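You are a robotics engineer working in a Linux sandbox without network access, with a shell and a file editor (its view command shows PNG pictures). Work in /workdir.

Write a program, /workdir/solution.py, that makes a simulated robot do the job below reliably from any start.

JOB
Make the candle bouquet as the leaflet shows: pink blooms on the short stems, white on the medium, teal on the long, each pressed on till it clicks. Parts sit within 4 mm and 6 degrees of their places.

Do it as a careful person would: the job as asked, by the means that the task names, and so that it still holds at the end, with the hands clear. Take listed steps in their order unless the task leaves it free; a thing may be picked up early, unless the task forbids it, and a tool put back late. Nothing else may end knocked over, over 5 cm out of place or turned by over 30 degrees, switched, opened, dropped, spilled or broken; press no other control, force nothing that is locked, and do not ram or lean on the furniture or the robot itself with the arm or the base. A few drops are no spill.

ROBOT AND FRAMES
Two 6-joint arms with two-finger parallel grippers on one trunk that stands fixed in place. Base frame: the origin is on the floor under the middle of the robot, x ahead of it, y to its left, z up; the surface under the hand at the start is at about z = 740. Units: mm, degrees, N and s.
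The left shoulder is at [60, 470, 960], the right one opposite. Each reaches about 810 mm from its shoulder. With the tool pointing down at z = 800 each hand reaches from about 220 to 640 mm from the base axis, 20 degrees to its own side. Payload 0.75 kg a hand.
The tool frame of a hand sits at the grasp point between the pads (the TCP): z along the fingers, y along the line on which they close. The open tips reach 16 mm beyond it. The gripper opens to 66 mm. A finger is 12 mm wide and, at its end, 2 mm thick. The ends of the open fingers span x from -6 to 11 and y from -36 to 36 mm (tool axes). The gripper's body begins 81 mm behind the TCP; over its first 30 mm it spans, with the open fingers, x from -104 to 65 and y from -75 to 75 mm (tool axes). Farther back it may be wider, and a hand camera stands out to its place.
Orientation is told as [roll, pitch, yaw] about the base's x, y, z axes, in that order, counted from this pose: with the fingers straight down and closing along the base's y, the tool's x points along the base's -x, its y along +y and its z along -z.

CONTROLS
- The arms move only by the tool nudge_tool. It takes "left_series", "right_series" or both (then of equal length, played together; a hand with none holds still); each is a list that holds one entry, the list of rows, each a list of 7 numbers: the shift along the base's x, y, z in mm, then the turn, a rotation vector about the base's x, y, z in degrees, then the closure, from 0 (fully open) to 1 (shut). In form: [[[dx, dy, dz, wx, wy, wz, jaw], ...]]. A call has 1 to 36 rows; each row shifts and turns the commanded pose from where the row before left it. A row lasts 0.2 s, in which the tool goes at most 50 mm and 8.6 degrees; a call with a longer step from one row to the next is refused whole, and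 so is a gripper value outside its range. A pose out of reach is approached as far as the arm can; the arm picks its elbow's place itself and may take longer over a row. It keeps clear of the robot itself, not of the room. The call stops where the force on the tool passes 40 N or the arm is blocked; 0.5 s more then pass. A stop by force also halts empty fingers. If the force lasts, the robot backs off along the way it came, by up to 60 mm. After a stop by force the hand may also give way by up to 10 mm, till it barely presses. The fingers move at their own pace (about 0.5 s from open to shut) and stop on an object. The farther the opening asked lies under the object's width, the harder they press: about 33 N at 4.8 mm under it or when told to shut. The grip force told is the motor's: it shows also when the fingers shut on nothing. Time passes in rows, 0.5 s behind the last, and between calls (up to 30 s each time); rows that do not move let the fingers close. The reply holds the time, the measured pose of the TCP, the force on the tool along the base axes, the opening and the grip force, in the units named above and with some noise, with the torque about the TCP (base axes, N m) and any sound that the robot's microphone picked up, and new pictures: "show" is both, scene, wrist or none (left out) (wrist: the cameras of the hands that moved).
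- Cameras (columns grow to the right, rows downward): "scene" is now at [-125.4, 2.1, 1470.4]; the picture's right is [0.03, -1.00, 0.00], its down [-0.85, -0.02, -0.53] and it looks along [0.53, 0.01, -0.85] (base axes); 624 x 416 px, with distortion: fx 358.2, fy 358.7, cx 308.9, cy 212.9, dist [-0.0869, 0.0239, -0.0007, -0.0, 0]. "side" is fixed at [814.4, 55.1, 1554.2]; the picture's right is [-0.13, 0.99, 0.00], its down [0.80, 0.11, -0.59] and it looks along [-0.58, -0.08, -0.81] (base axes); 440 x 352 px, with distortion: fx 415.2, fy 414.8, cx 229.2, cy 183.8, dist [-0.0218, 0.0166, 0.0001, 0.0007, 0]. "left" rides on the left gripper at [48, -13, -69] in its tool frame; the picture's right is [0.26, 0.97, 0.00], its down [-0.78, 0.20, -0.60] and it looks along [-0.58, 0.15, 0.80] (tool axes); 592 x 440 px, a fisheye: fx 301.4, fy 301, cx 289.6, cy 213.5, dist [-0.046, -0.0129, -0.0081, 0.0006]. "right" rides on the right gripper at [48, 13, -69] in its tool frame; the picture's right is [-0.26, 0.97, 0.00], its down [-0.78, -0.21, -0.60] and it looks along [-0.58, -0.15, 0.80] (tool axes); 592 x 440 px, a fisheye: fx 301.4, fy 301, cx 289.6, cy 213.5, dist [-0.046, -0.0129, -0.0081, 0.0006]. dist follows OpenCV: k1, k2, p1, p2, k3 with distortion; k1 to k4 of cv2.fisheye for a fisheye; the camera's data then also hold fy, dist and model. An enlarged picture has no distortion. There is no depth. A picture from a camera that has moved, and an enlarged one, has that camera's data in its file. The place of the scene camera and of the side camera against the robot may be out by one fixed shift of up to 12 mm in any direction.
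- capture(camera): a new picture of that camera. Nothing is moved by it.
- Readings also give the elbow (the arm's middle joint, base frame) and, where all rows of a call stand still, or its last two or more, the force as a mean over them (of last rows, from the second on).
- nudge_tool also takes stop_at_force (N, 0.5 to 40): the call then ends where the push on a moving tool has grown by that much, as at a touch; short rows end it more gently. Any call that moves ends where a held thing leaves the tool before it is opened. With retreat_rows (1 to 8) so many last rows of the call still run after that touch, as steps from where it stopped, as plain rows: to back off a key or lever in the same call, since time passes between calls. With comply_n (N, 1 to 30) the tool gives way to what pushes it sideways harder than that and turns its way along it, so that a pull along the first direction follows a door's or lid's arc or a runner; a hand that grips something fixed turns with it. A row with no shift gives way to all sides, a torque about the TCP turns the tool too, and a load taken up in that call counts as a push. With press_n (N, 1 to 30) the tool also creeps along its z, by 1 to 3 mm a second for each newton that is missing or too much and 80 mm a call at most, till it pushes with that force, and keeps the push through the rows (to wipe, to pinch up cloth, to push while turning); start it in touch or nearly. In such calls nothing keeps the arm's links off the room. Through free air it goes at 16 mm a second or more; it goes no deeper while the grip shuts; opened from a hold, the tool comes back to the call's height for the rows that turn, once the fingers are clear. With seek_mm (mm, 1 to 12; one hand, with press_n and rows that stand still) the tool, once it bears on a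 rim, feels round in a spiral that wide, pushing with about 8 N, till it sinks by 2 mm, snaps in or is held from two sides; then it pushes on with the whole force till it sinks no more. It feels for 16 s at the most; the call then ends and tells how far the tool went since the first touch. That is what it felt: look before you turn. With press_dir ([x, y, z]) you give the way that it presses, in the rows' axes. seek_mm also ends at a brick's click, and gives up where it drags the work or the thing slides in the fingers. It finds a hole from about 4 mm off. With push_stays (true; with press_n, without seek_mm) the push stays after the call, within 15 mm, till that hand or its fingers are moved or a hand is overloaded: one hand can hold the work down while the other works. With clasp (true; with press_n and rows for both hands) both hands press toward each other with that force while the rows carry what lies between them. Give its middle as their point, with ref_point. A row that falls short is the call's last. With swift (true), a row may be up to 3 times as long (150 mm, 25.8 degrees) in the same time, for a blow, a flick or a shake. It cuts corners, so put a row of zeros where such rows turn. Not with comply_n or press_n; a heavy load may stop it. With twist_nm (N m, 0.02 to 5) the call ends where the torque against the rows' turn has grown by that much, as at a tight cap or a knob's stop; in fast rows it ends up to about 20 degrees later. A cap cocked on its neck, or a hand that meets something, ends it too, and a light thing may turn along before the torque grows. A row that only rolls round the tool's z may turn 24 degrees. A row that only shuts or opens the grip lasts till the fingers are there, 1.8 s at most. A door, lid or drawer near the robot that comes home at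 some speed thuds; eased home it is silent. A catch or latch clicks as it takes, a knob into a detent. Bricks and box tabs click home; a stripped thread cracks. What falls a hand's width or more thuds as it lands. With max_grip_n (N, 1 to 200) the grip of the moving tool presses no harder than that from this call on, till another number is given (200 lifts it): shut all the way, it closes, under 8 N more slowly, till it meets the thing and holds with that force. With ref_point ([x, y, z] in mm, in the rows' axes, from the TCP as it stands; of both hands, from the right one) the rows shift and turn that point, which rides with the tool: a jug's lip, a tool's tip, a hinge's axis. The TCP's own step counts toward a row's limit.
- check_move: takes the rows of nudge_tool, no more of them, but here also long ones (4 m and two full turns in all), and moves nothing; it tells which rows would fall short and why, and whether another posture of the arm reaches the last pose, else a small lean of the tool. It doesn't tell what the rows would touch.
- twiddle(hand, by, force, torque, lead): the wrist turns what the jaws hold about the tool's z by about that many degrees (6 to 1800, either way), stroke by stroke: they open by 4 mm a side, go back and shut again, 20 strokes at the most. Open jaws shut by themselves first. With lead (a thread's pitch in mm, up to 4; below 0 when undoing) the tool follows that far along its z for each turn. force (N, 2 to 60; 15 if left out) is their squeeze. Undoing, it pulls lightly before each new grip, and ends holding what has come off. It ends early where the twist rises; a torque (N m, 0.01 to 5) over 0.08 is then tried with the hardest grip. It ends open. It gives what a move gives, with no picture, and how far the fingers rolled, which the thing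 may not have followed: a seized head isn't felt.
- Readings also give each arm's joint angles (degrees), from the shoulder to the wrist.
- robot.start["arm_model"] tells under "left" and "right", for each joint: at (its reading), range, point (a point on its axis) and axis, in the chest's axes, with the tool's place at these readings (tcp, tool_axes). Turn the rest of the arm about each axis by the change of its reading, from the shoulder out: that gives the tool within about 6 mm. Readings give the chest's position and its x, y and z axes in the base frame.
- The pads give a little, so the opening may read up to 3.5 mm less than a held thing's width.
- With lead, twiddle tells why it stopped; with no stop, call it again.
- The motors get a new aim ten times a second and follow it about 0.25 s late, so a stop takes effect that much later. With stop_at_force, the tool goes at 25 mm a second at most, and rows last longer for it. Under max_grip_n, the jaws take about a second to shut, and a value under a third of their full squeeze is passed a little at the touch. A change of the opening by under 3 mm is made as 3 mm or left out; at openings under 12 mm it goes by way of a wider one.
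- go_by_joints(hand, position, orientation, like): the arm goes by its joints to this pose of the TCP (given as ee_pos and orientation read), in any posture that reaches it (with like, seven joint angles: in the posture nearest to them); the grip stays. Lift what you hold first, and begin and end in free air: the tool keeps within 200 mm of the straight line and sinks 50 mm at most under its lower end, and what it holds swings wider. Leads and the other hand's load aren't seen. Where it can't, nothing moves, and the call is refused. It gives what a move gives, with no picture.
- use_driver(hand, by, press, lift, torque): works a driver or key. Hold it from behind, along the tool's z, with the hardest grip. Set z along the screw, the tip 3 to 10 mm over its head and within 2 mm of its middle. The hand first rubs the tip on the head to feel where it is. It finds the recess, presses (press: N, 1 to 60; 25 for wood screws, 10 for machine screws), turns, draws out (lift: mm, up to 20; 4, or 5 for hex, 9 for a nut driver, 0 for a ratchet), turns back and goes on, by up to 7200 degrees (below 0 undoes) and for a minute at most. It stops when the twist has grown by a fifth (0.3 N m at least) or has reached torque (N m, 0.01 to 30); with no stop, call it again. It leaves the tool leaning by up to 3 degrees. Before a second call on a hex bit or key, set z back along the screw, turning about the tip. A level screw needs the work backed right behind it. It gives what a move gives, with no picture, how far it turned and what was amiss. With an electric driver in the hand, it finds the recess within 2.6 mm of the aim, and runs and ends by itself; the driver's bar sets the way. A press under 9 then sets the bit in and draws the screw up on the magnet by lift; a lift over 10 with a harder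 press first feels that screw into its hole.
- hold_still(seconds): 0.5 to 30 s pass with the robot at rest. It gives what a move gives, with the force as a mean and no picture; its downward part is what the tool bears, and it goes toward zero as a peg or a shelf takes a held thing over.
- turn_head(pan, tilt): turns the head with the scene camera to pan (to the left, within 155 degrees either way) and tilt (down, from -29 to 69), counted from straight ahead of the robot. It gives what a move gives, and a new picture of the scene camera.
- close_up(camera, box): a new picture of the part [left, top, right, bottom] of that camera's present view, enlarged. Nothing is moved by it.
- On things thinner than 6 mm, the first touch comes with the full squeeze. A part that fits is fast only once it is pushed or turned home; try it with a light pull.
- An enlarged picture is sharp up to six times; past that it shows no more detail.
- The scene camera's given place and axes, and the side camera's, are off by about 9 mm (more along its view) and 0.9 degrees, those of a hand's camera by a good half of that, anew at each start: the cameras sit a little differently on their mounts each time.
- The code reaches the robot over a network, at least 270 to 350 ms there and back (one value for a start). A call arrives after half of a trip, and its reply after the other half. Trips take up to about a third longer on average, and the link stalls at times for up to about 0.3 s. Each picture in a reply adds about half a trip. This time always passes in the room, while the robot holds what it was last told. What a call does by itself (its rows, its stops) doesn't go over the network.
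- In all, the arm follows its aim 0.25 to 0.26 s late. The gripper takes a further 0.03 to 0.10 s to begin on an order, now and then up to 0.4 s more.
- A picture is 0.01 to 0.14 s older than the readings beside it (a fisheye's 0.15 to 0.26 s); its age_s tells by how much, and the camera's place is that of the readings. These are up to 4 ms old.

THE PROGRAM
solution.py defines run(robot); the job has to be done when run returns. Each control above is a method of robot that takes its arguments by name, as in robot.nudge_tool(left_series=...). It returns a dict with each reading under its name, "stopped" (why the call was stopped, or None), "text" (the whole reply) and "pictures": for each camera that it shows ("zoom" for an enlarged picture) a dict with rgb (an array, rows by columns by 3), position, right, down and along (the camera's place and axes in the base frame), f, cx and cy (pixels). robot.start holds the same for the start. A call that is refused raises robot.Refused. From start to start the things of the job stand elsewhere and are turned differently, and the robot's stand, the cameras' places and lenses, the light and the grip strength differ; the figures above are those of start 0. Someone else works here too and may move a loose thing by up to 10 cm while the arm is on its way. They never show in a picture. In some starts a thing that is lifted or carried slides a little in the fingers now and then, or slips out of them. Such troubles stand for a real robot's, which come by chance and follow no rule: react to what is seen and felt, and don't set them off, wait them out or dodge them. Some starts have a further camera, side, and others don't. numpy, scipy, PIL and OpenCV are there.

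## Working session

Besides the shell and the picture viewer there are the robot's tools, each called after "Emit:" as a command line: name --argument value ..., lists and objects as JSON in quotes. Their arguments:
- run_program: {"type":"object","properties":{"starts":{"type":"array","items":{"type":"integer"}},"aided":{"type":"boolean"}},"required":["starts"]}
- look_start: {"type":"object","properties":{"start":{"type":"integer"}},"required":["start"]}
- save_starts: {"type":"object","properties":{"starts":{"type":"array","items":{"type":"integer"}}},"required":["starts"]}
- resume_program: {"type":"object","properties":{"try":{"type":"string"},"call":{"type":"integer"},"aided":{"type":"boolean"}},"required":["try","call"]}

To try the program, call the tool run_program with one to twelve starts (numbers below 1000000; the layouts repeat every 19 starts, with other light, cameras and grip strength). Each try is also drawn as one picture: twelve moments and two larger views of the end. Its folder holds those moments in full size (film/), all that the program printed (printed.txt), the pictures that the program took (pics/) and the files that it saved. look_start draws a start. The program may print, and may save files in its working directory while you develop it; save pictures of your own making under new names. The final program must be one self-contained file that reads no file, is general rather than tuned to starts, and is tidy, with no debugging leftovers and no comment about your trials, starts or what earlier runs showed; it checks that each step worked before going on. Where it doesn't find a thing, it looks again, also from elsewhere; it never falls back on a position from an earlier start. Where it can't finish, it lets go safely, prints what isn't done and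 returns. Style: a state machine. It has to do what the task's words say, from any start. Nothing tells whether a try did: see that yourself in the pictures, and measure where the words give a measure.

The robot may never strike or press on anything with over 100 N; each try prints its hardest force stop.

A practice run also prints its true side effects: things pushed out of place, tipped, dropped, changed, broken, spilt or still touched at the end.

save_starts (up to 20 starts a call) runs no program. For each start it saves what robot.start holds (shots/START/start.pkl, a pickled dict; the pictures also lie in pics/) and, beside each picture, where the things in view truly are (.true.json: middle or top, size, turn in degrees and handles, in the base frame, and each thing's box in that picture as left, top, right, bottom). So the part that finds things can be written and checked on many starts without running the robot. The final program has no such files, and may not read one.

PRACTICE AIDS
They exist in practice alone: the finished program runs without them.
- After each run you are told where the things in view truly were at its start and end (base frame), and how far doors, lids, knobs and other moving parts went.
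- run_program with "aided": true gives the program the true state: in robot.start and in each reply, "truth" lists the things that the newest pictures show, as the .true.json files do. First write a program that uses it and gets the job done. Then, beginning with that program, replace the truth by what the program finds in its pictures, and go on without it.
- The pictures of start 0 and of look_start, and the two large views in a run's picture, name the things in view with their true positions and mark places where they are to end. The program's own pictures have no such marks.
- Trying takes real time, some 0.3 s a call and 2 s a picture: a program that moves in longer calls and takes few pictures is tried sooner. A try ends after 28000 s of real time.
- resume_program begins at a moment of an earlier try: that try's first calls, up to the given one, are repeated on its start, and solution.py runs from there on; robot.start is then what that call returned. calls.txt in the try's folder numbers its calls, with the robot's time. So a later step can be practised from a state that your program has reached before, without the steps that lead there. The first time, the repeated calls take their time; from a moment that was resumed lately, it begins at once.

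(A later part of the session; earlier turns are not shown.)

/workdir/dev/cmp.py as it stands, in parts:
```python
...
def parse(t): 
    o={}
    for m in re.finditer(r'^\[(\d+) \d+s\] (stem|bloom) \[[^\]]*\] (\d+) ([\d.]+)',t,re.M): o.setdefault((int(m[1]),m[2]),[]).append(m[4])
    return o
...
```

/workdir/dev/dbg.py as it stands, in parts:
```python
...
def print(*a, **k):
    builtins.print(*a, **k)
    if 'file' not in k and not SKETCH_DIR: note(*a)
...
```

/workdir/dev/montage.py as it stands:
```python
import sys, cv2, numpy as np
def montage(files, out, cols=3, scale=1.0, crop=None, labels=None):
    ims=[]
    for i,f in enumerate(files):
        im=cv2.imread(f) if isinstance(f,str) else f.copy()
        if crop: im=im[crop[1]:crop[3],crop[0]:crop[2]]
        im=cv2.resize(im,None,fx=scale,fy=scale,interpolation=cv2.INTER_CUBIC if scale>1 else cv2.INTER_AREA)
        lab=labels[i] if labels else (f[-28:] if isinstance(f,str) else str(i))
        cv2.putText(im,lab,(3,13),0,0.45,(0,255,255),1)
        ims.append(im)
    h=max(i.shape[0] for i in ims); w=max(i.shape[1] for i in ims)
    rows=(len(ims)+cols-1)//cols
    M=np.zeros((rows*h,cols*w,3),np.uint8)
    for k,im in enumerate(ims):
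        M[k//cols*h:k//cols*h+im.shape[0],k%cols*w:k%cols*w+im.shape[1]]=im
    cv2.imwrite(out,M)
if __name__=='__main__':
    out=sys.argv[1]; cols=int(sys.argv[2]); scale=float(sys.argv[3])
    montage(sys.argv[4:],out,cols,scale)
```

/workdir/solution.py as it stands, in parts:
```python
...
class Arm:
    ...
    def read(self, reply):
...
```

Emit:
run_program --starts '[110,111,112,113,114,115,116,117,118,119,120,121]'

```text
start 110: the program ran to its end; ended at 832 s after 452 calls; force stops 0; side effects: none; picture: runs/050_start110/film.png
truly, at the start (base frame, mm): planter block middle [548.0, -65.0, 770.0], turned -24.0 degrees; short stem middle [410.0, 110.0, 792.0], turned -90.0 degrees; short stem middle [455.0, 110.0, 792.0], turned -90.0 degrees; medium stem middle [499.0, 110.0, 807.0], turned -90.0 degrees; medium stem middle [546.0, 111.0, 807.0], turned -90.0 degrees; long stem middle [592.0, 109.0, 822.0], turned -90.0 degrees; pink bloom candle middle [370.0, -10.0, 753.0], turned 130.0 degrees; pink bloom candle middle [624.0, -223.0, 753.0], turned 173.0 degrees; white bloom candle middle [419.0, -126.0, 753.0], turned 102.0 degrees; white bloom candle middle [422.0, -251.0, 753.0], turned 105.0 degrees; teal bloom candle middle [508.0, -285.0, 753.0], turned -136.0 degrees
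truly, at the end (base frame, mm): planter block middle [548.0, -65.0, 770.0], turned -24.0 degrees; short stem middle [596.0, -46.0, 807.0], turned -107.0 degrees; short stem middle [500.0, -84.0, 807.0], turned -94.0 degrees; medium stem middle [566.0, -113.0, 822.0], turned -114.0 degrees; medium stem middle [530.0, -17.0, 822.0], turned -84.0 degrees; long stem middle [549.0, -64.0, 837.0], turned -77.0 degrees; pink bloom candle middle [595.0, -45.0, 858.0], turned 157.0 degrees; pink bloom candle middle [499.0, -84.0, 858.0], turned -155.0 degrees; white bloom candle middle [566.0, -113.0, 888.0], turned 128.0 degrees; white bloom candle middle [530.0, -17.0, 888.0], turned 147.0 degrees; teal bloom candle middle [549.0, -64.0, 918.0], turned -84.0 degrees
The bouquet is finished. Its top is 2.2 mm off the middle.

start 111: the program ran to its end; ended at 847 s after 470 calls; force stops 0; side effects: none; picture: runs/050_start111/film.png
truly, at the start (base frame, mm): planter block middle [289.0, -103.0, 770.0], turned 77.0 degrees; short stem middle [310.0, 60.0, 792.0], turned -90.0 degrees; short stem middle [355.0, 60.0, 792.0], turned -90.0 degrees; medium stem middle [399.0, 60.0, 807.0], turned -90.0 degrees; medium stem middle [446.0, 61.0, 807.0], turned -90.0 degrees; long stem middle [492.0, 59.0, 822.0], turned -90.0 degrees; pink bloom candle middle [496.0, -289.0, 753.0], turned -94.0 degrees; pink bloom candle middle [486.0, -419.0, 753.0], turned 167.0 degrees; white bloom candle middle [352.0, -270.0, 753.0], turned 84.0 degrees; white bloom candle middle [306.0, -363.0, 753.0], turned -29.0 degrees; teal bloom candle middle [438.0, -9.0, 753.0], turned 131.0 degrees; bouquet leaflet middle [675.0, -87.0, 873.0], turned -100.0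 degrees
truly, at the end (base frame, mm): planter block middle [289.0, -103.0, 770.0], turned 76.0 degrees; short stem middle [246.0, -131.0, 807.0], turned 13.0 degrees; short stem middle [332.0, -76.0, 807.0], turned -59.0 degrees; medium stem middle [314.0, -148.0, 822.0], turned -52.0 degrees; medium stem middle [261.0, -59.0, 822.0], turned -107.0 degrees; long stem middle [289.0, -104.0, 837.0], turned -109.0 degrees; pink bloom candle middle [331.0, -75.0, 858.0], turned 5.0 degrees; pink bloom candle middle [247.0, -132.0, 858.0], turned -139.0 degrees; white bloom candle middle [313.0, -149.0, 888.0], turned 102.0 degrees; white bloom candle middle [260.0, -58.0, 888.0], turned -32.0 degrees; teal bloom candle middle [289.0, -106.0, 918.0], turned 109.0 degrees
The bouquet is finished. Its top is 2.4 mm off the middle.

start 112: the program ran to its end; ended at 780 s after 431 calls; force stops 0; side effects: none; picture: runs/050_start112/film.png
truly, at the start (base frame, mm): planter block middle [420.0, -9.0, 770.0], turned 6.0 degrees; short stem middle [360.0, 210.0, 792.0], turned -90.0 degrees; short stem middle [405.0, 210.0, 792.0], turned -90.0 degrees; medium stem middle [449.0, 210.0, 807.0], turned -90.0 degrees; medium stem middle [495.0, 211.0, 807.0], turned -90.0 degrees; long stem middle [542.0, 209.0, 822.0], turned -90.0 degrees; pink bloom candle middle [562.0, 33.0, 753.0], turned 26.0 degrees; pink bloom candle middle [593.0, -271.0, 753.0], turned 91.0 degrees; white bloom candle middle [311.0, 140.0, 753.0], turned 2.0 degrees; white bloom candle middle [366.0, -158.0, 753.0], turned -121.0 degrees; teal bloom candle middle [403.0, -255.0, 753.0], turned -169.0 degrees; bouquet leaflet middle [757.0, 63.0, 873.0], turned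 -80.0 degrees
truly, at the end (base frame, mm): planter block middle [420.0, -9.0, 770.0], turned 6.0 degrees; short stem middle [379.0, 23.0, 807.0], turned -103.0 degrees; short stem middle [459.0, -40.0, 807.0], turned -104.0 degrees; medium stem middle [452.0, 32.0, 822.0], turned -88.0 degrees; medium stem middle [387.0, -48.0, 822.0], turned -103.0 degrees; long stem middle [420.0, -7.0, 837.0], turned -84.0 degrees; pink bloom candle middle [459.0, -38.0, 858.0], turned 34.0 degrees; pink bloom candle middle [378.0, 22.0, 858.0], turned 167.0 degrees; white bloom candle middle [386.0, -47.0, 888.0], turned -14.0 degrees; white bloom candle middle [453.0, 34.0, 888.0], turned -94.0 degrees; teal bloom candle middle [421.0, -6.0, 918.0], turned 170.0 degrees
The bouquet is finished. Its top is 3.0 mm off the middle.

start 113: the program ran to its end; ended at 853 s after 457 calls; force stops 0; side effects: none; picture: runs/050_start113/film.png
truly, at the start (base frame, mm): planter block middle [449.0, 43.0, 770.0], turned 159.0 degrees; short stem middle [310.0, 160.0, 792.0], turned -90.0 degrees; short stem middle [355.0, 160.0, 792.0], turned -90.0 degrees; medium stem middle [399.0, 160.0, 807.0], turned -90.0 degrees; medium stem middle [445.0, 161.0, 807.0], turned -90.0 degrees; long stem middle [492.0, 159.0, 822.0], turned -90.0 degrees; pink bloom candle middle [271.0, 49.0, 753.0], turned 70.0 degrees; pink bloom candle middle [439.0, -317.0, 753.0], turned 119.0 degrees; white bloom candle middle [268.0, -51.0, 753.0], turned -11.0 degrees; white bloom candle middle [292.0, -250.0, 753.0], turned 85.0 degrees; teal bloom candle middle [321.0, -149.0, 753.0], turned 96.0 degrees; bouquet leaflet middle [655.0, 5.0, 873.0], turned -89.0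 degrees
truly, at the end (base frame, mm): planter block middle [449.0, 43.0, 770.0], turned 159.0 degrees; short stem middle [428.0, 88.0, 807.0], turned -73.0 degrees; short stem middle [469.0, -4.0, 807.0], turned -104.0 degrees; medium stem middle [402.0, 21.0, 822.0], turned -85.0 degrees; medium stem middle [495.0, 65.0, 822.0], turned -74.0 degrees; long stem middle [450.0, 42.0, 837.0], turned -99.0 degrees; pink bloom candle middle [468.0, -5.0, 858.0], turned 22.0 degrees; pink bloom candle middle [428.0, 87.0, 858.0], turned 120.0 degrees; white bloom candle middle [495.0, 67.0, 888.0], turned 50.0 degrees; white bloom candle middle [400.0, 21.0, 888.0], turned 63.0 degrees; teal bloom candle middle [451.0, 42.0, 918.0], turned 121.0 degrees
Trouble: the pink part isn't where it was seen
The bouquet is finished. Its top is 2.0 mm off the middle.

start 114: the program ran to its end; ended at 808 s after 441 calls; force stops 0; side effects: none; picture: runs/050_start114/film.png
truly, at the start (base frame, mm): planter block middle [455.0, 44.0, 770.0], turned 79.0 degrees; short stem middle [310.0, 210.0, 792.0], turned -90.0 degrees; short stem middle [355.0, 210.0, 792.0], turned -90.0 degrees; medium stem middle [399.0, 210.0, 807.0], turned -90.0 degrees; medium stem middle [446.0, 211.0, 807.0], turned -90.0 degrees; long stem middle [492.0, 209.0, 822.0], turned -90.0 degrees; pink bloom candle middle [309.0, -139.0, 753.0], turned 49.0 degrees; pink bloom candle middle [421.0, -117.0, 753.0], turned -10.0 degrees; white bloom candle middle [251.0, 25.0, 753.0], turned 3.0 degrees; white bloom candle middle [506.0, -233.0, 753.0], turned -73.0 degrees; teal bloom candle middle [316.0, -26.0, 753.0], turned 175.0 degrees; bouquet leaflet middle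 [665.0, -27.0, 873.0], turned -91.0 degrees
truly, at the end (base frame, mm): planter block middle [455.0, 44.0, 770.0], turned 78.0 degrees; short stem middle [412.0, 16.0, 807.0], turned -97.0 degrees; short stem middle [498.0, 72.0, 807.0], turned -91.0 degrees; medium stem middle [427.0, 86.0, 822.0], turned -89.0 degrees; medium stem middle [482.0, 2.0, 822.0], turned -103.0 degrees; long stem middle [454.0, 44.0, 837.0], turned -91.0 degrees; pink bloom candle middle [498.0, 70.0, 858.0], turned 78.0 degrees; pink bloom candle middle [411.0, 15.0, 858.0], turned 35.0 degrees; white bloom candle middle [481.0, 3.0, 888.0], turned -62.0 degrees; white bloom candle middle [428.0, 84.0, 888.0], turned -10.0 degrees; teal bloom candle middle [454.0, 43.0, 918.0], turned 132.0 degrees
The bouquet is finished. Its top is 1.1 mm off the middle.

start 115: the program ran to its end; ended at 868 s after 480 calls; force stops 0; side effects: none; picture: runs/050_start115/film.png
truly, at the start (base frame, mm): planter block middle [433.0, -36.0, 770.0], turned -71.0 degrees; short stem middle [310.0, 110.0, 792.0], turned -90.0 degrees; short stem middle [355.0, 110.0, 792.0], turned -90.0 degrees; medium stem middle [399.0, 110.0, 807.0], turned -90.0 degrees; medium stem middle [446.0, 111.0, 807.0], turned -90.0 degrees; long stem middle [492.0, 109.0, 822.0], turned -90.0 degrees; pink bloom candle middle [288.0, 58.0, 753.0], turned 89.0 degrees; pink bloom candle middle [316.0, -294.0, 753.0], turned -59.0 degrees; white bloom candle middle [315.0, -380.0, 753.0], turned 61.0 degrees; white bloom candle middle [492.0, -243.0, 753.0], turned 107.0 degrees; teal bloom candle middle [339.0, -189.0, 753.0], turned -82.0 degrees
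truly, at the end (base frame, mm): planter block middle [434.0, -36.0, 770.0], turned -71.0 degrees; short stem middle [479.0, -58.0, 807.0], turned -173.0 degrees; short stem middle [387.0, -13.0, 807.0], turned -63.0 degrees; medium stem middle [411.0, -82.0, 822.0], turned -60.0 degrees; medium stem middle [454.0, 10.0, 822.0], turned -80.0 degrees; long stem middle [432.0, -35.0, 837.0], turned -62.0 degrees; pink bloom candle middle [387.0, -12.0, 858.0], turned 123.0 degrees; pink bloom candle middle [477.0, -58.0, 858.0], turned -93.0 degrees; white bloom candle middle [410.0, -84.0, 888.0], turned 60.0 degrees; white bloom candle middle [453.0, 10.0, 888.0], turned 172.0 degrees; teal bloom candle middle [431.0, -35.0, 918.0], turned -98.0 degrees
Trouble: the pink part isn't where it was seen
The bouquet is finished. Its top is 3.1 mm off the middle.

start 116: the program ran to its end; ended at 868 s after 495 calls; force stops 0; side effects: none; picture: runs/050_start116/film.png
truly, at the start (base frame, mm): planter block middle [443.0, -61.0, 770.0], turned 86.0 degrees; short stem middle [360.0, 160.0, 792.0], turned -90.0 degrees; short stem middle [405.0, 160.0, 792.0], turned -90.0 degrees; medium stem middle [449.0, 160.0, 807.0], turned -90.0 degrees; medium stem middle [495.0, 161.0, 807.0], turned -90.0 degrees; long stem middle [542.0, 159.0, 822.0], turned -90.0 degrees; pink bloom candle middle [558.0, 10.0, 753.0], turned -102.0 degrees; pink bloom candle middle [460.0, -272.0, 753.0], turned 138.0 degrees; white bloom candle middle [400.0, 50.0, 753.0], turned 100.0 degrees; white bloom candle middle [576.0, -63.0, 753.0], turned 86.0 degrees; teal bloom candle middle [313.0, -206.0, 753.0], turned -66.0 degrees; bouquet leaflet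 middle [739.0, -27.0, 873.0], turned -97.0 degrees
truly, at the end (base frame, mm): planter block middle [443.0, -61.0, 770.0], turned 86.0 degrees; short stem middle [405.0, -95.0, 807.0], turned -86.0 degrees; short stem middle [481.0, -28.0, 807.0], turned -102.0 degrees; medium stem middle [476.0, -100.0, 822.0], turned -131.0 degrees; medium stem middle [409.0, -23.0, 822.0], turned -94.0 degrees; long stem middle [444.0, -60.0, 837.0], turned -120.0 degrees; pink bloom candle middle [405.0, -96.0, 858.0], turned -80.0 degrees; pink bloom candle middle [480.0, -29.0, 858.0], turned 178.0 degrees; white bloom candle middle [407.0, -24.0, 888.0], turned 131.0 degrees; white bloom candle middle [475.0, -102.0, 888.0], turned 22.0 degrees; teal bloom candle middle [446.0, -60.0, 918.0], turned -81.0 degrees
The bouquet is finished. Its top is 3.4 mm off the middle.

start 117: the program ran to its end; ended at 916 s after 491 calls; force stops 0; side effects: none; picture: runs/050_start117/film.png
truly, at the start (base frame, mm): planter block middle [452.0, 28.0, 770.0], turned -105.0 degrees; short stem middle [310.0, 160.0, 792.0], turned -90.0 degrees; short stem middle [355.0, 160.0, 792.0], turned -90.0 degrees; medium stem middle [399.0, 160.0, 807.0], turned -90.0 degrees; medium stem middle [446.0, 161.0, 807.0], turned -90.0 degrees; long stem middle [492.0, 159.0, 822.0], turned -90.0 degrees; pink bloom candle middle [468.0, -281.0, 753.0], turned 62.0 degrees; pink bloom candle middle [376.0, -94.0, 753.0], turned -115.0 degrees; white bloom candle middle [370.0, -170.0, 753.0], turned 168.0 degrees; white bloom candle middle [263.0, -257.0, 753.0], turned 96.0 degrees; teal bloom candle middle [281.0, -114.0, 753.0], turned -128.0 degrees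; bouquet leaflet middle [709.0, -76.0, 873.0], turned -71.0 degrees
truly, at the end (base frame, mm): planter block middle [452.0, 28.0, 770.0], turned -105.0 degrees; short stem middle [426.0, 71.0, 807.0], turned -70.0 degrees; short stem middle [478.0, -15.0, 807.0], turned -97.0 degrees; medium stem middle [496.0, 53.0, 822.0], turned -95.0 degrees; medium stem middle [408.0, 2.0, 822.0], turned -52.0 degrees; long stem middle [452.0, 27.0, 837.0], turned -130.0 degrees; pink bloom candle middle [426.0, 70.0, 858.0], turned 129.0 degrees; pink bloom candle middle [478.0, -14.0, 858.0], turned -127.0 degrees; white bloom candle middle [497.0, 51.0, 888.0], turned -160.0 degrees; white bloom candle middle [408.0, 2.0, 888.0], turned 53.0 degrees; teal bloom candle middle [452.0, 25.0, 918.0], turned -93.0 degrees
The bouquet is finished. Its top is 3.4 mm off the middle.

start 118: the program ran to its end; ended at 778 s after 441 calls; force stops 0; side effects: none; picture: runs/050_start118/film.png
truly, at the start (base frame, mm): planter block middle [401.0, 23.0, 770.0], turned -176.0 degrees; short stem middle [410.0, 110.0, 792.0], turned -90.0 degrees; short stem middle [455.0, 110.0, 792.0], turned -90.0 degrees; medium stem middle [499.0, 110.0, 807.0], turned -90.0 degrees; medium stem middle [546.0, 111.0, 807.0], turned -90.0 degrees; long stem middle [592.0, 109.0, 822.0], turned -90.0 degrees; pink bloom candle middle [340.0, -376.0, 753.0], turned 100.0 degrees; pink bloom candle middle [538.0, -159.0, 753.0], turned -121.0 degrees; white bloom candle middle [459.0, -225.0, 753.0], turned -50.0 degrees; white bloom candle middle [574.0, 25.0, 753.0], turned -61.0 degrees; teal bloom candle middle [348.0, -238.0, 753.0], turned -147.0 degrees
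truly, at the end (base frame, mm): planter block middle [400.0, 24.0, 770.0], turned -176.0 degrees; short stem middle [361.0, 56.0, 807.0], turned -96.0 degrees; short stem middle [438.0, -10.0, 807.0], turned -108.0 degrees; medium stem middle [433.0, 61.0, 822.0], turned -91.0 degrees; medium stem middle [368.0, -15.0, 822.0], turned -120.0 degrees; long stem middle [400.0, 22.0, 837.0], turned -99.0 degrees; pink bloom candle middle [437.0, -11.0, 858.0], turned 167.0 degrees; pink bloom candle middle [361.0, 54.0, 858.0], turned -63.0 degrees; white bloom candle middle [369.0, -14.0, 888.0], turned 1.0 degrees; white bloom candle middle [434.0, 60.0, 888.0], turned -108.0 degrees; teal bloom candle middle [401.0, 21.0, 918.0], turned -160.0 degrees
The bouquet is finished. Its top is 2.9 mm off the middle.

start 119: the program ran to its end; ended at 809 s after 447 calls; force stops 0; side effects: none; picture: runs/050_start119/film.png
truly, at the start (base frame, mm): planter block middle [383.0, -50.0, 770.0], turned 127.0 degrees; short stem middle [260.0, 110.0, 792.0], turned -90.0 degrees; short stem middle [305.0, 110.0, 792.0], turned -90.0 degrees; medium stem middle [349.0, 110.0, 807.0], turned -90.0 degrees; medium stem middle [396.0, 111.0, 807.0], turned -90.0 degrees; long stem middle [442.0, 109.0, 822.0], turned -90.0 degrees; pink bloom candle middle [319.0, -175.0, 753.0], turned 176.0 degrees; pink bloom candle middle [409.0, -210.0, 753.0], turned -133.0 degrees; white bloom candle middle [311.0, -376.0, 753.0], turned -37.0 degrees; white bloom candle middle [329.0, -296.0, 753.0], turned 25.0 degrees; teal bloom candle middle [233.0, -346.0, 753.0], turned 71.0 degrees; bouquet leaflet middle [616.0, -95.0, 873.0], turned -96.0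 degrees
truly, at the end (base frame, mm): planter block middle [382.0, -50.0, 770.0], turned 127.0 degrees; short stem middle [432.0, -57.0, 807.0], turned -96.0 degrees; short stem middle [333.0, -43.0, 807.0], turned -53.0 degrees; medium stem middle [375.0, -102.0, 822.0], turned -75.0 degrees; medium stem middle [389.0, 0.0, 822.0], turned -91.0 degrees; long stem middle [382.0, -51.0, 837.0], turned -118.0 degrees; pink bloom candle middle [334.0, -42.0, 858.0], turned 125.0 degrees; pink bloom candle middle [431.0, -58.0, 858.0], turned -117.0 degrees; white bloom candle middle [375.0, -103.0, 888.0], turned -49.0 degrees; white bloom candle middle [387.0, -1.0, 888.0], turned 13.0 degrees; teal bloom candle middle [382.0, -53.0, 918.0], turned -2.0 degrees
The bouquet is finished. Its top is 2.9 mm off the middle.

start 120: the program ran to its end; ended at 869 s after 469 calls; force stops 0; side effects: none; picture: runs/050_start120/film.png
truly, at the start (base frame, mm): planter block middle [360.0, -80.0, 770.0], turned -90.0 degrees; short stem middle [260.0, 110.0, 792.0], turned -90.0 degrees; short stem middle [305.0, 110.0, 792.0], turned -90.0 degrees; medium stem middle [349.0, 110.0, 807.0], turned -90.0 degrees; medium stem middle [396.0, 111.0, 807.0], turned -90.0 degrees; long stem middle [442.0, 109.0, 822.0], turned -90.0 degrees; pink bloom candle middle [269.0, -193.0, 753.0], turned 39.0 degrees; pink bloom candle middle [310.0, -293.0, 753.0], turned 16.0 degrees; white bloom candle middle [480.0, -72.0, 753.0], turned 104.0 degrees; white bloom candle middle [405.0, -374.0, 753.0], turned -26.0 degrees; teal bloom candle middle [388.0, 29.0, 753.0], turned -80.0 degrees; bouquet leaflet middle [665.0, -59.0, 873.0], turned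 -90.0 degrees
truly, at the end (base frame, mm): planter block middle [360.0, -80.0, 770.0], turned -90.0 degrees; short stem middle [396.0, -45.0, 807.0], turned 164.0 degrees; short stem middle [323.0, -116.0, 807.0], turned -91.0 degrees; medium stem middle [324.0, -43.0, 822.0], turned -60.0 degrees; medium stem middle [396.0, -117.0, 822.0], turned -73.0 degrees; long stem middle [359.0, -79.0, 837.0], turned -81.0 degrees; pink bloom candle middle [322.0, -117.0, 858.0], turned -40.0 degrees; pink bloom candle middle [396.0, -46.0, 858.0], turned -20.0 degrees; white bloom candle middle [395.0, -118.0, 888.0], turned 23.0 degrees; white bloom candle middle [324.0, -42.0, 888.0], turned 71.0 degrees; teal bloom candle middle [358.0, -78.0, 918.0], turned -68.0 degrees
The bouquet is finished. Its top is 3.1 mm off the middle.

start 121: the program ran to its end; ended at 802 s after 444 calls; force stops 0; side effects: none; picture: runs/050_start121/film.png
truly, at the start (base frame, mm): planter block middle [455.0, 58.0, 770.0], turned 6.0 degrees; short stem middle [360.0, 210.0, 792.0], turned -90.0 degrees; short stem middle [405.0, 210.0, 792.0], turned -90.0 degrees; medium stem middle [449.0, 210.0, 807.0], turned -90.0 degrees; medium stem middle [496.0, 211.0, 807.0], turned -90.0 degrees; long stem middle [542.0, 209.0, 822.0], turned -90.0 degrees; pink bloom candle middle [293.0, -184.0, 753.0], turned -55.0 degrees; pink bloom candle middle [508.0, -75.0, 753.0], turned 13.0 degrees; white bloom candle middle [434.0, -159.0, 753.0], turned 110.0 degrees; white bloom candle middle [355.0, -269.0, 753.0], turned 65.0 degrees; teal bloom candle middle [483.0, -267.0, 753.0], turned -134.0 degrees
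truly, at the end (base frame, mm): planter block middle [455.0, 58.0, 770.0], turned 6.0 degrees; short stem middle [423.0, 18.0, 807.0], turned -94.0 degrees; short stem middle [486.0, 98.0, 807.0], turned -2.0 degrees; medium stem middle [415.0, 89.0, 822.0], turned -97.0 degrees; medium stem middle [494.0, 25.0, 822.0], turned -94.0 degrees; long stem middle [455.0, 59.0, 837.0], turned -84.0 degrees; pink bloom candle middle [485.0, 99.0, 858.0], turned -40.0 degrees; pink bloom candle middle [422.0, 17.0, 858.0], turned 50.0 degrees; white bloom candle middle [493.0, 24.0, 888.0], turned 154.0 degrees; white bloom candle middle [414.0, 88.0, 888.0], turned 124.0 degrees; teal bloom candle middle [456.0, 60.0, 918.0], turned -70.0 degrees
The bouquet is finished. Its top is 2.0 mm off the middle.
```

```bash
cd /workdir; cat dev/ends.py; cat > /tmp/ends.txt <<'E'
110 548 -65 -24 595 -45 499 -84 566 -113 530 -17 549 -64
111 289 -103 76 331 -75 247 -132 313 -149 260 -58 289 -106
112 420 -9 6 459 -38 378 22 386 -47 453 34 421 -6
113 449 43 159 468 -5 428 87 495 67 400 21 451 42
114 455 44 78 498 70 411 15 481 3 428 84 454 43
115 434 -36 -71 387 -12 477 -58 410 -84 453 10 431 -35
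116 443 -61 86 405 -96 480 -29 407 -24 475 -102 446 -60
117 452 28 -105 426 70 478 -14 497 51 408 2 452 25
118 400 24 -176 437 -11 361 54 369 -14 434 60 401 21
119 382 -50 127 334 -42 431 -58 375 -103 387 -1 382 -53
120 360 -80 -90 322 -117 396 -46 395 -118 324 -42 358 -78
121 455 58 6 485 99 422 17 493 24 414 88 456 60
E
python3 dev/ends.py < /tmp/ends.txt; fs=""; for s in $(seq 110 121); do fs="$fs $(ls runs/050_start$s/pics/*_zoom.png | tail -1)"; done; python3 dev/montage.py /tmp/m.png 4 0.55 $fs
```

```text
import numpy as np,sys
def check(s,p,pinks,whites,teal):
    a=np.radians(p[2]); R=np.array([[np.cos(a),-np.sin(a)],[np.sin(a),np.cos(a)]]); H=np.array(p[:2])+np.array([[36,36],[-36,36],[-36,-36],[36,-36]])@R.T
    o=lambda q:(int(np.linalg.norm(H-q,axis=1).argmin()),round(float(np.linalg.norm(H-q,axis=1).min()),1))
    print(s,'pink',[o(q) for q in pinks],'white',[o(q) for q in whites],'teal',round(float(np.hypot(teal[0]-p[0],teal[1]-p[1])),1))
for l in sys.stdin:
    v=[float(x) for x in l.split()]
    if v: check(int(v[0]),v[1:4],[v[4:6],v[6:8]],[v[8:10],v[10:12]],v[12:14])
110 pink [(0, 1.8), (2, 1.7)] white [(3, 0.5), (1, 0.5)] teal 1.4
111 pink [(3, 2.4), (1, 3.2)] white [(2, 3.2), (0, 3.1)] teal 3.0
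112 pink [(3, 3.1), (1, 2.6)] white [(2, 2.5), (0, 3.6)] teal 3.2
113 pink [(1, 2.3), (3, 2.5)] white [(2, 3.3), (0, 2.8)] teal 2.2
114 pink [(3, 1.8), (1, 1.8)] white [(2, 2.4), (0, 2.8)] teal 1.4
115 pink [(2, 2.1), (0, 2.8)] white [(3, 2.8), (1, 3.3)] teal 3.2
116 pink [(1, 1.7), (3, 2.0)] white [(0, 3.0), (2, 2.9)] teal 3.2
117 pink [(2, 2.2), (0, 2.2)] white [(1, 2.6), (3, 0.6)] teal 3.0
118 pink [(1, 2.1), (3, 3.4)] white [(0, 2.4), (2, 2.5)] teal 3.2
119 pink [(0, 2.6), (2, 1.7)] white [(1, 2.6), (3, 2.5)] teal 3.0
120 pink [(3, 2.2), (1, 2.0)] white [(0, 2.2), (2, 2.0)] teal 2.8
121 pink [(0, 2.5), (2, 1.7)] white [(3, 2.5), (1, 2.5)] teal 2.2
```

View /tmp/m.png

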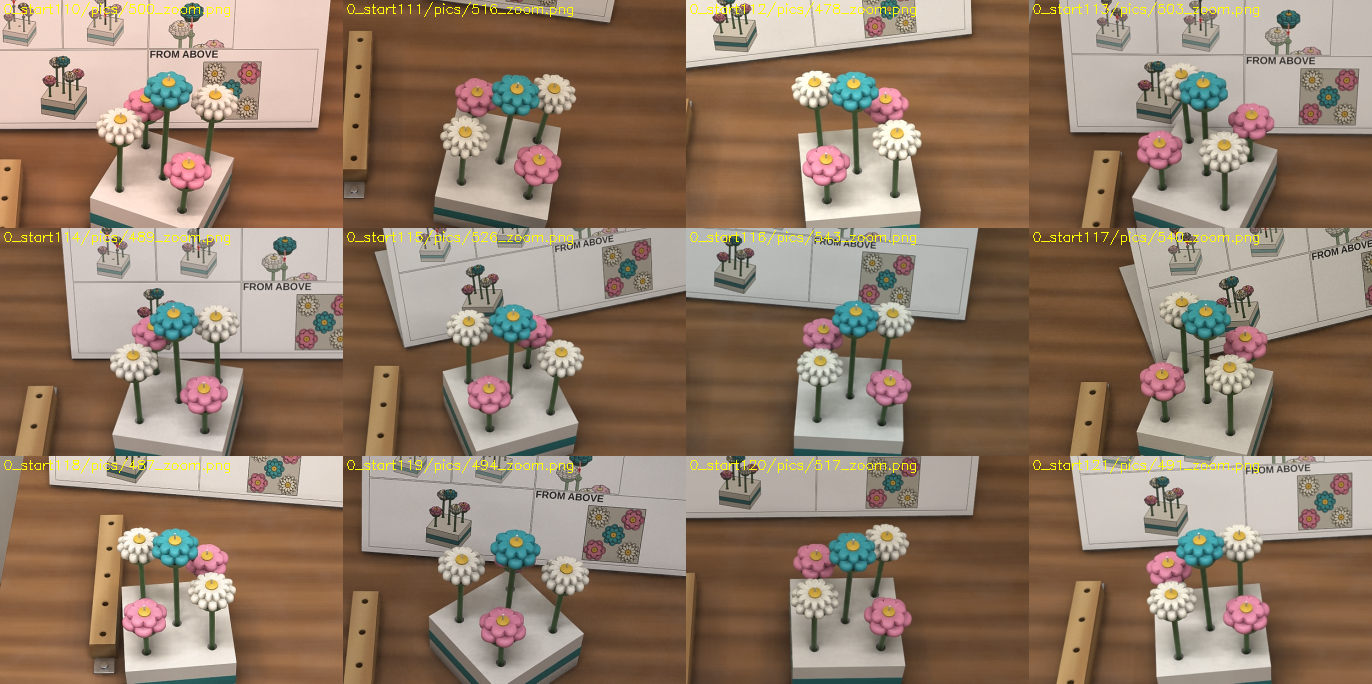

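View /workdir/runs/050_start115/film.png

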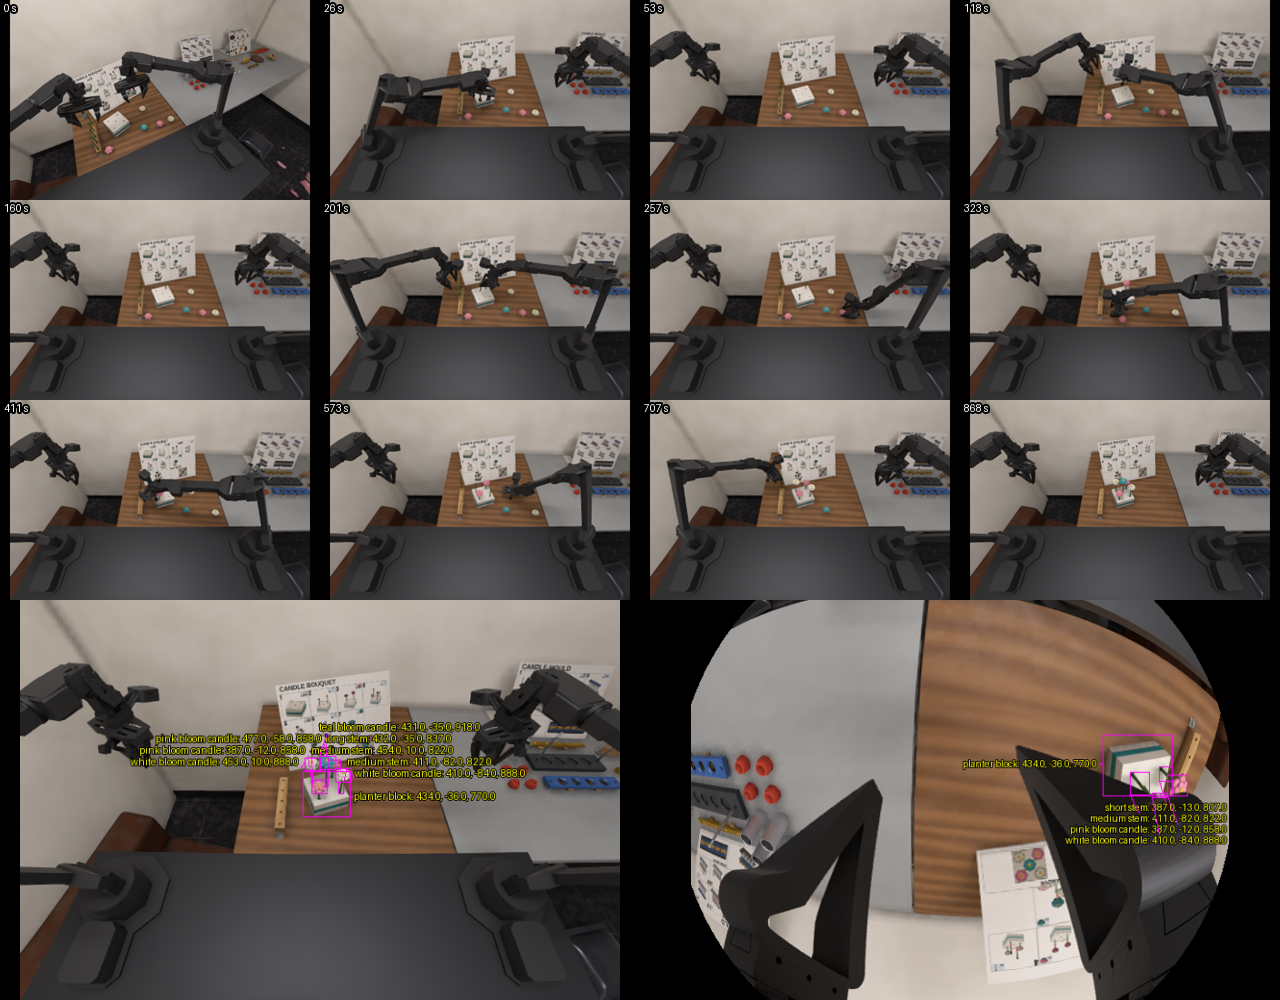

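```bash
cd /workdir && cmp solution.py dev/solution_final_v11.py && echo "solution.py is the version that was tried"; grep -nEi "DBG|note\(|sketch|open\(|pickle|truth\"|imread|imwrite|start [0-9]|trial|TODO" solution.py; echo "--- comments"; grep -n "#" solution.py | cut -c1-150; echo "--- prints"; grep -n "print(" solution.py | cut -c1-150; python3 -c "import ast;ast.parse(open('solution.py').read());print('parses')"
```

```text
solution.py is the version that was tried
--- comments
11:# ---------------------------------------------------------------- small geometry (mm, degrees)
92:# ---------------------------------------------------------------- arms
104:STIFFNESS = np.array([1.15, 4.2, 6.4, 0.6, 1.8, 0.6])  # N m per degree
106:STEM_SQUEEZE, BLOOM_SQUEEZE = 20.0, 23.5  # N; wax doesn't bear the full squeeze
260:# ---------------------------------------------------------------- pictures and outline fitting
541:# ---------------------------------------------------------------- the parts' shapes
553:RACK_HEIGHT = RACK_FLOOR + SLOT_DEPTH + 10.0  # with some room over it
556:FAR_RIM = (6.15, 26.0)  # radius and height
559:FINGER_EDGES = [((-5.05, 0.25, 16), (-21.9, 4.8, -32.8), (-1, -1, 0), 16),  # back, flank and tip: ends, way outward, points
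694:# ---------------------------------------------------------------- finding things on the table
789:# ---------------------------------------------------------------- what is where, and how to get at it
791:PLATFORM = Solid(Pose([-130, 0, 633]), (314, 900, 214))  # the robot's own, with the margin that the arms keep
936:            cost += 3 * ramp(np.abs(wrap(azimuths - azimuth_of(table.rack.R[:, 0]), 180)), 35, 15)  # along the row, stems hide each other
1132:# ---------------------------------------------------------------- the head and the hands with their cameras
1395:# ---------------------------------------------------------------- the job
1430:        self.mishaps = (Trouble, robot.Refused, ValueError)  # a fit to a useless picture ends in ValueError
1442:    # ---- getting about
1479:    # ---- looking
1598:    # ---- choosing
1642:    # ---- handling
1845:    # ---- trouble
--- prints
1438:                print("Trouble:", trouble)
1594:        print("The bouquet is finished." if offset < TOLERANCE else "Not done: setting the long stem upright.", end=" ")
1595:        print(f"Its top is {offset:.1f} mm off the middle.")
1865:                print("Trouble:", trouble)
1867:        print("Not done:", ", ".join(part + (" stem" if part in STEM_LENGTH else " bloom") for part in left) or "the last check")
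parses
```

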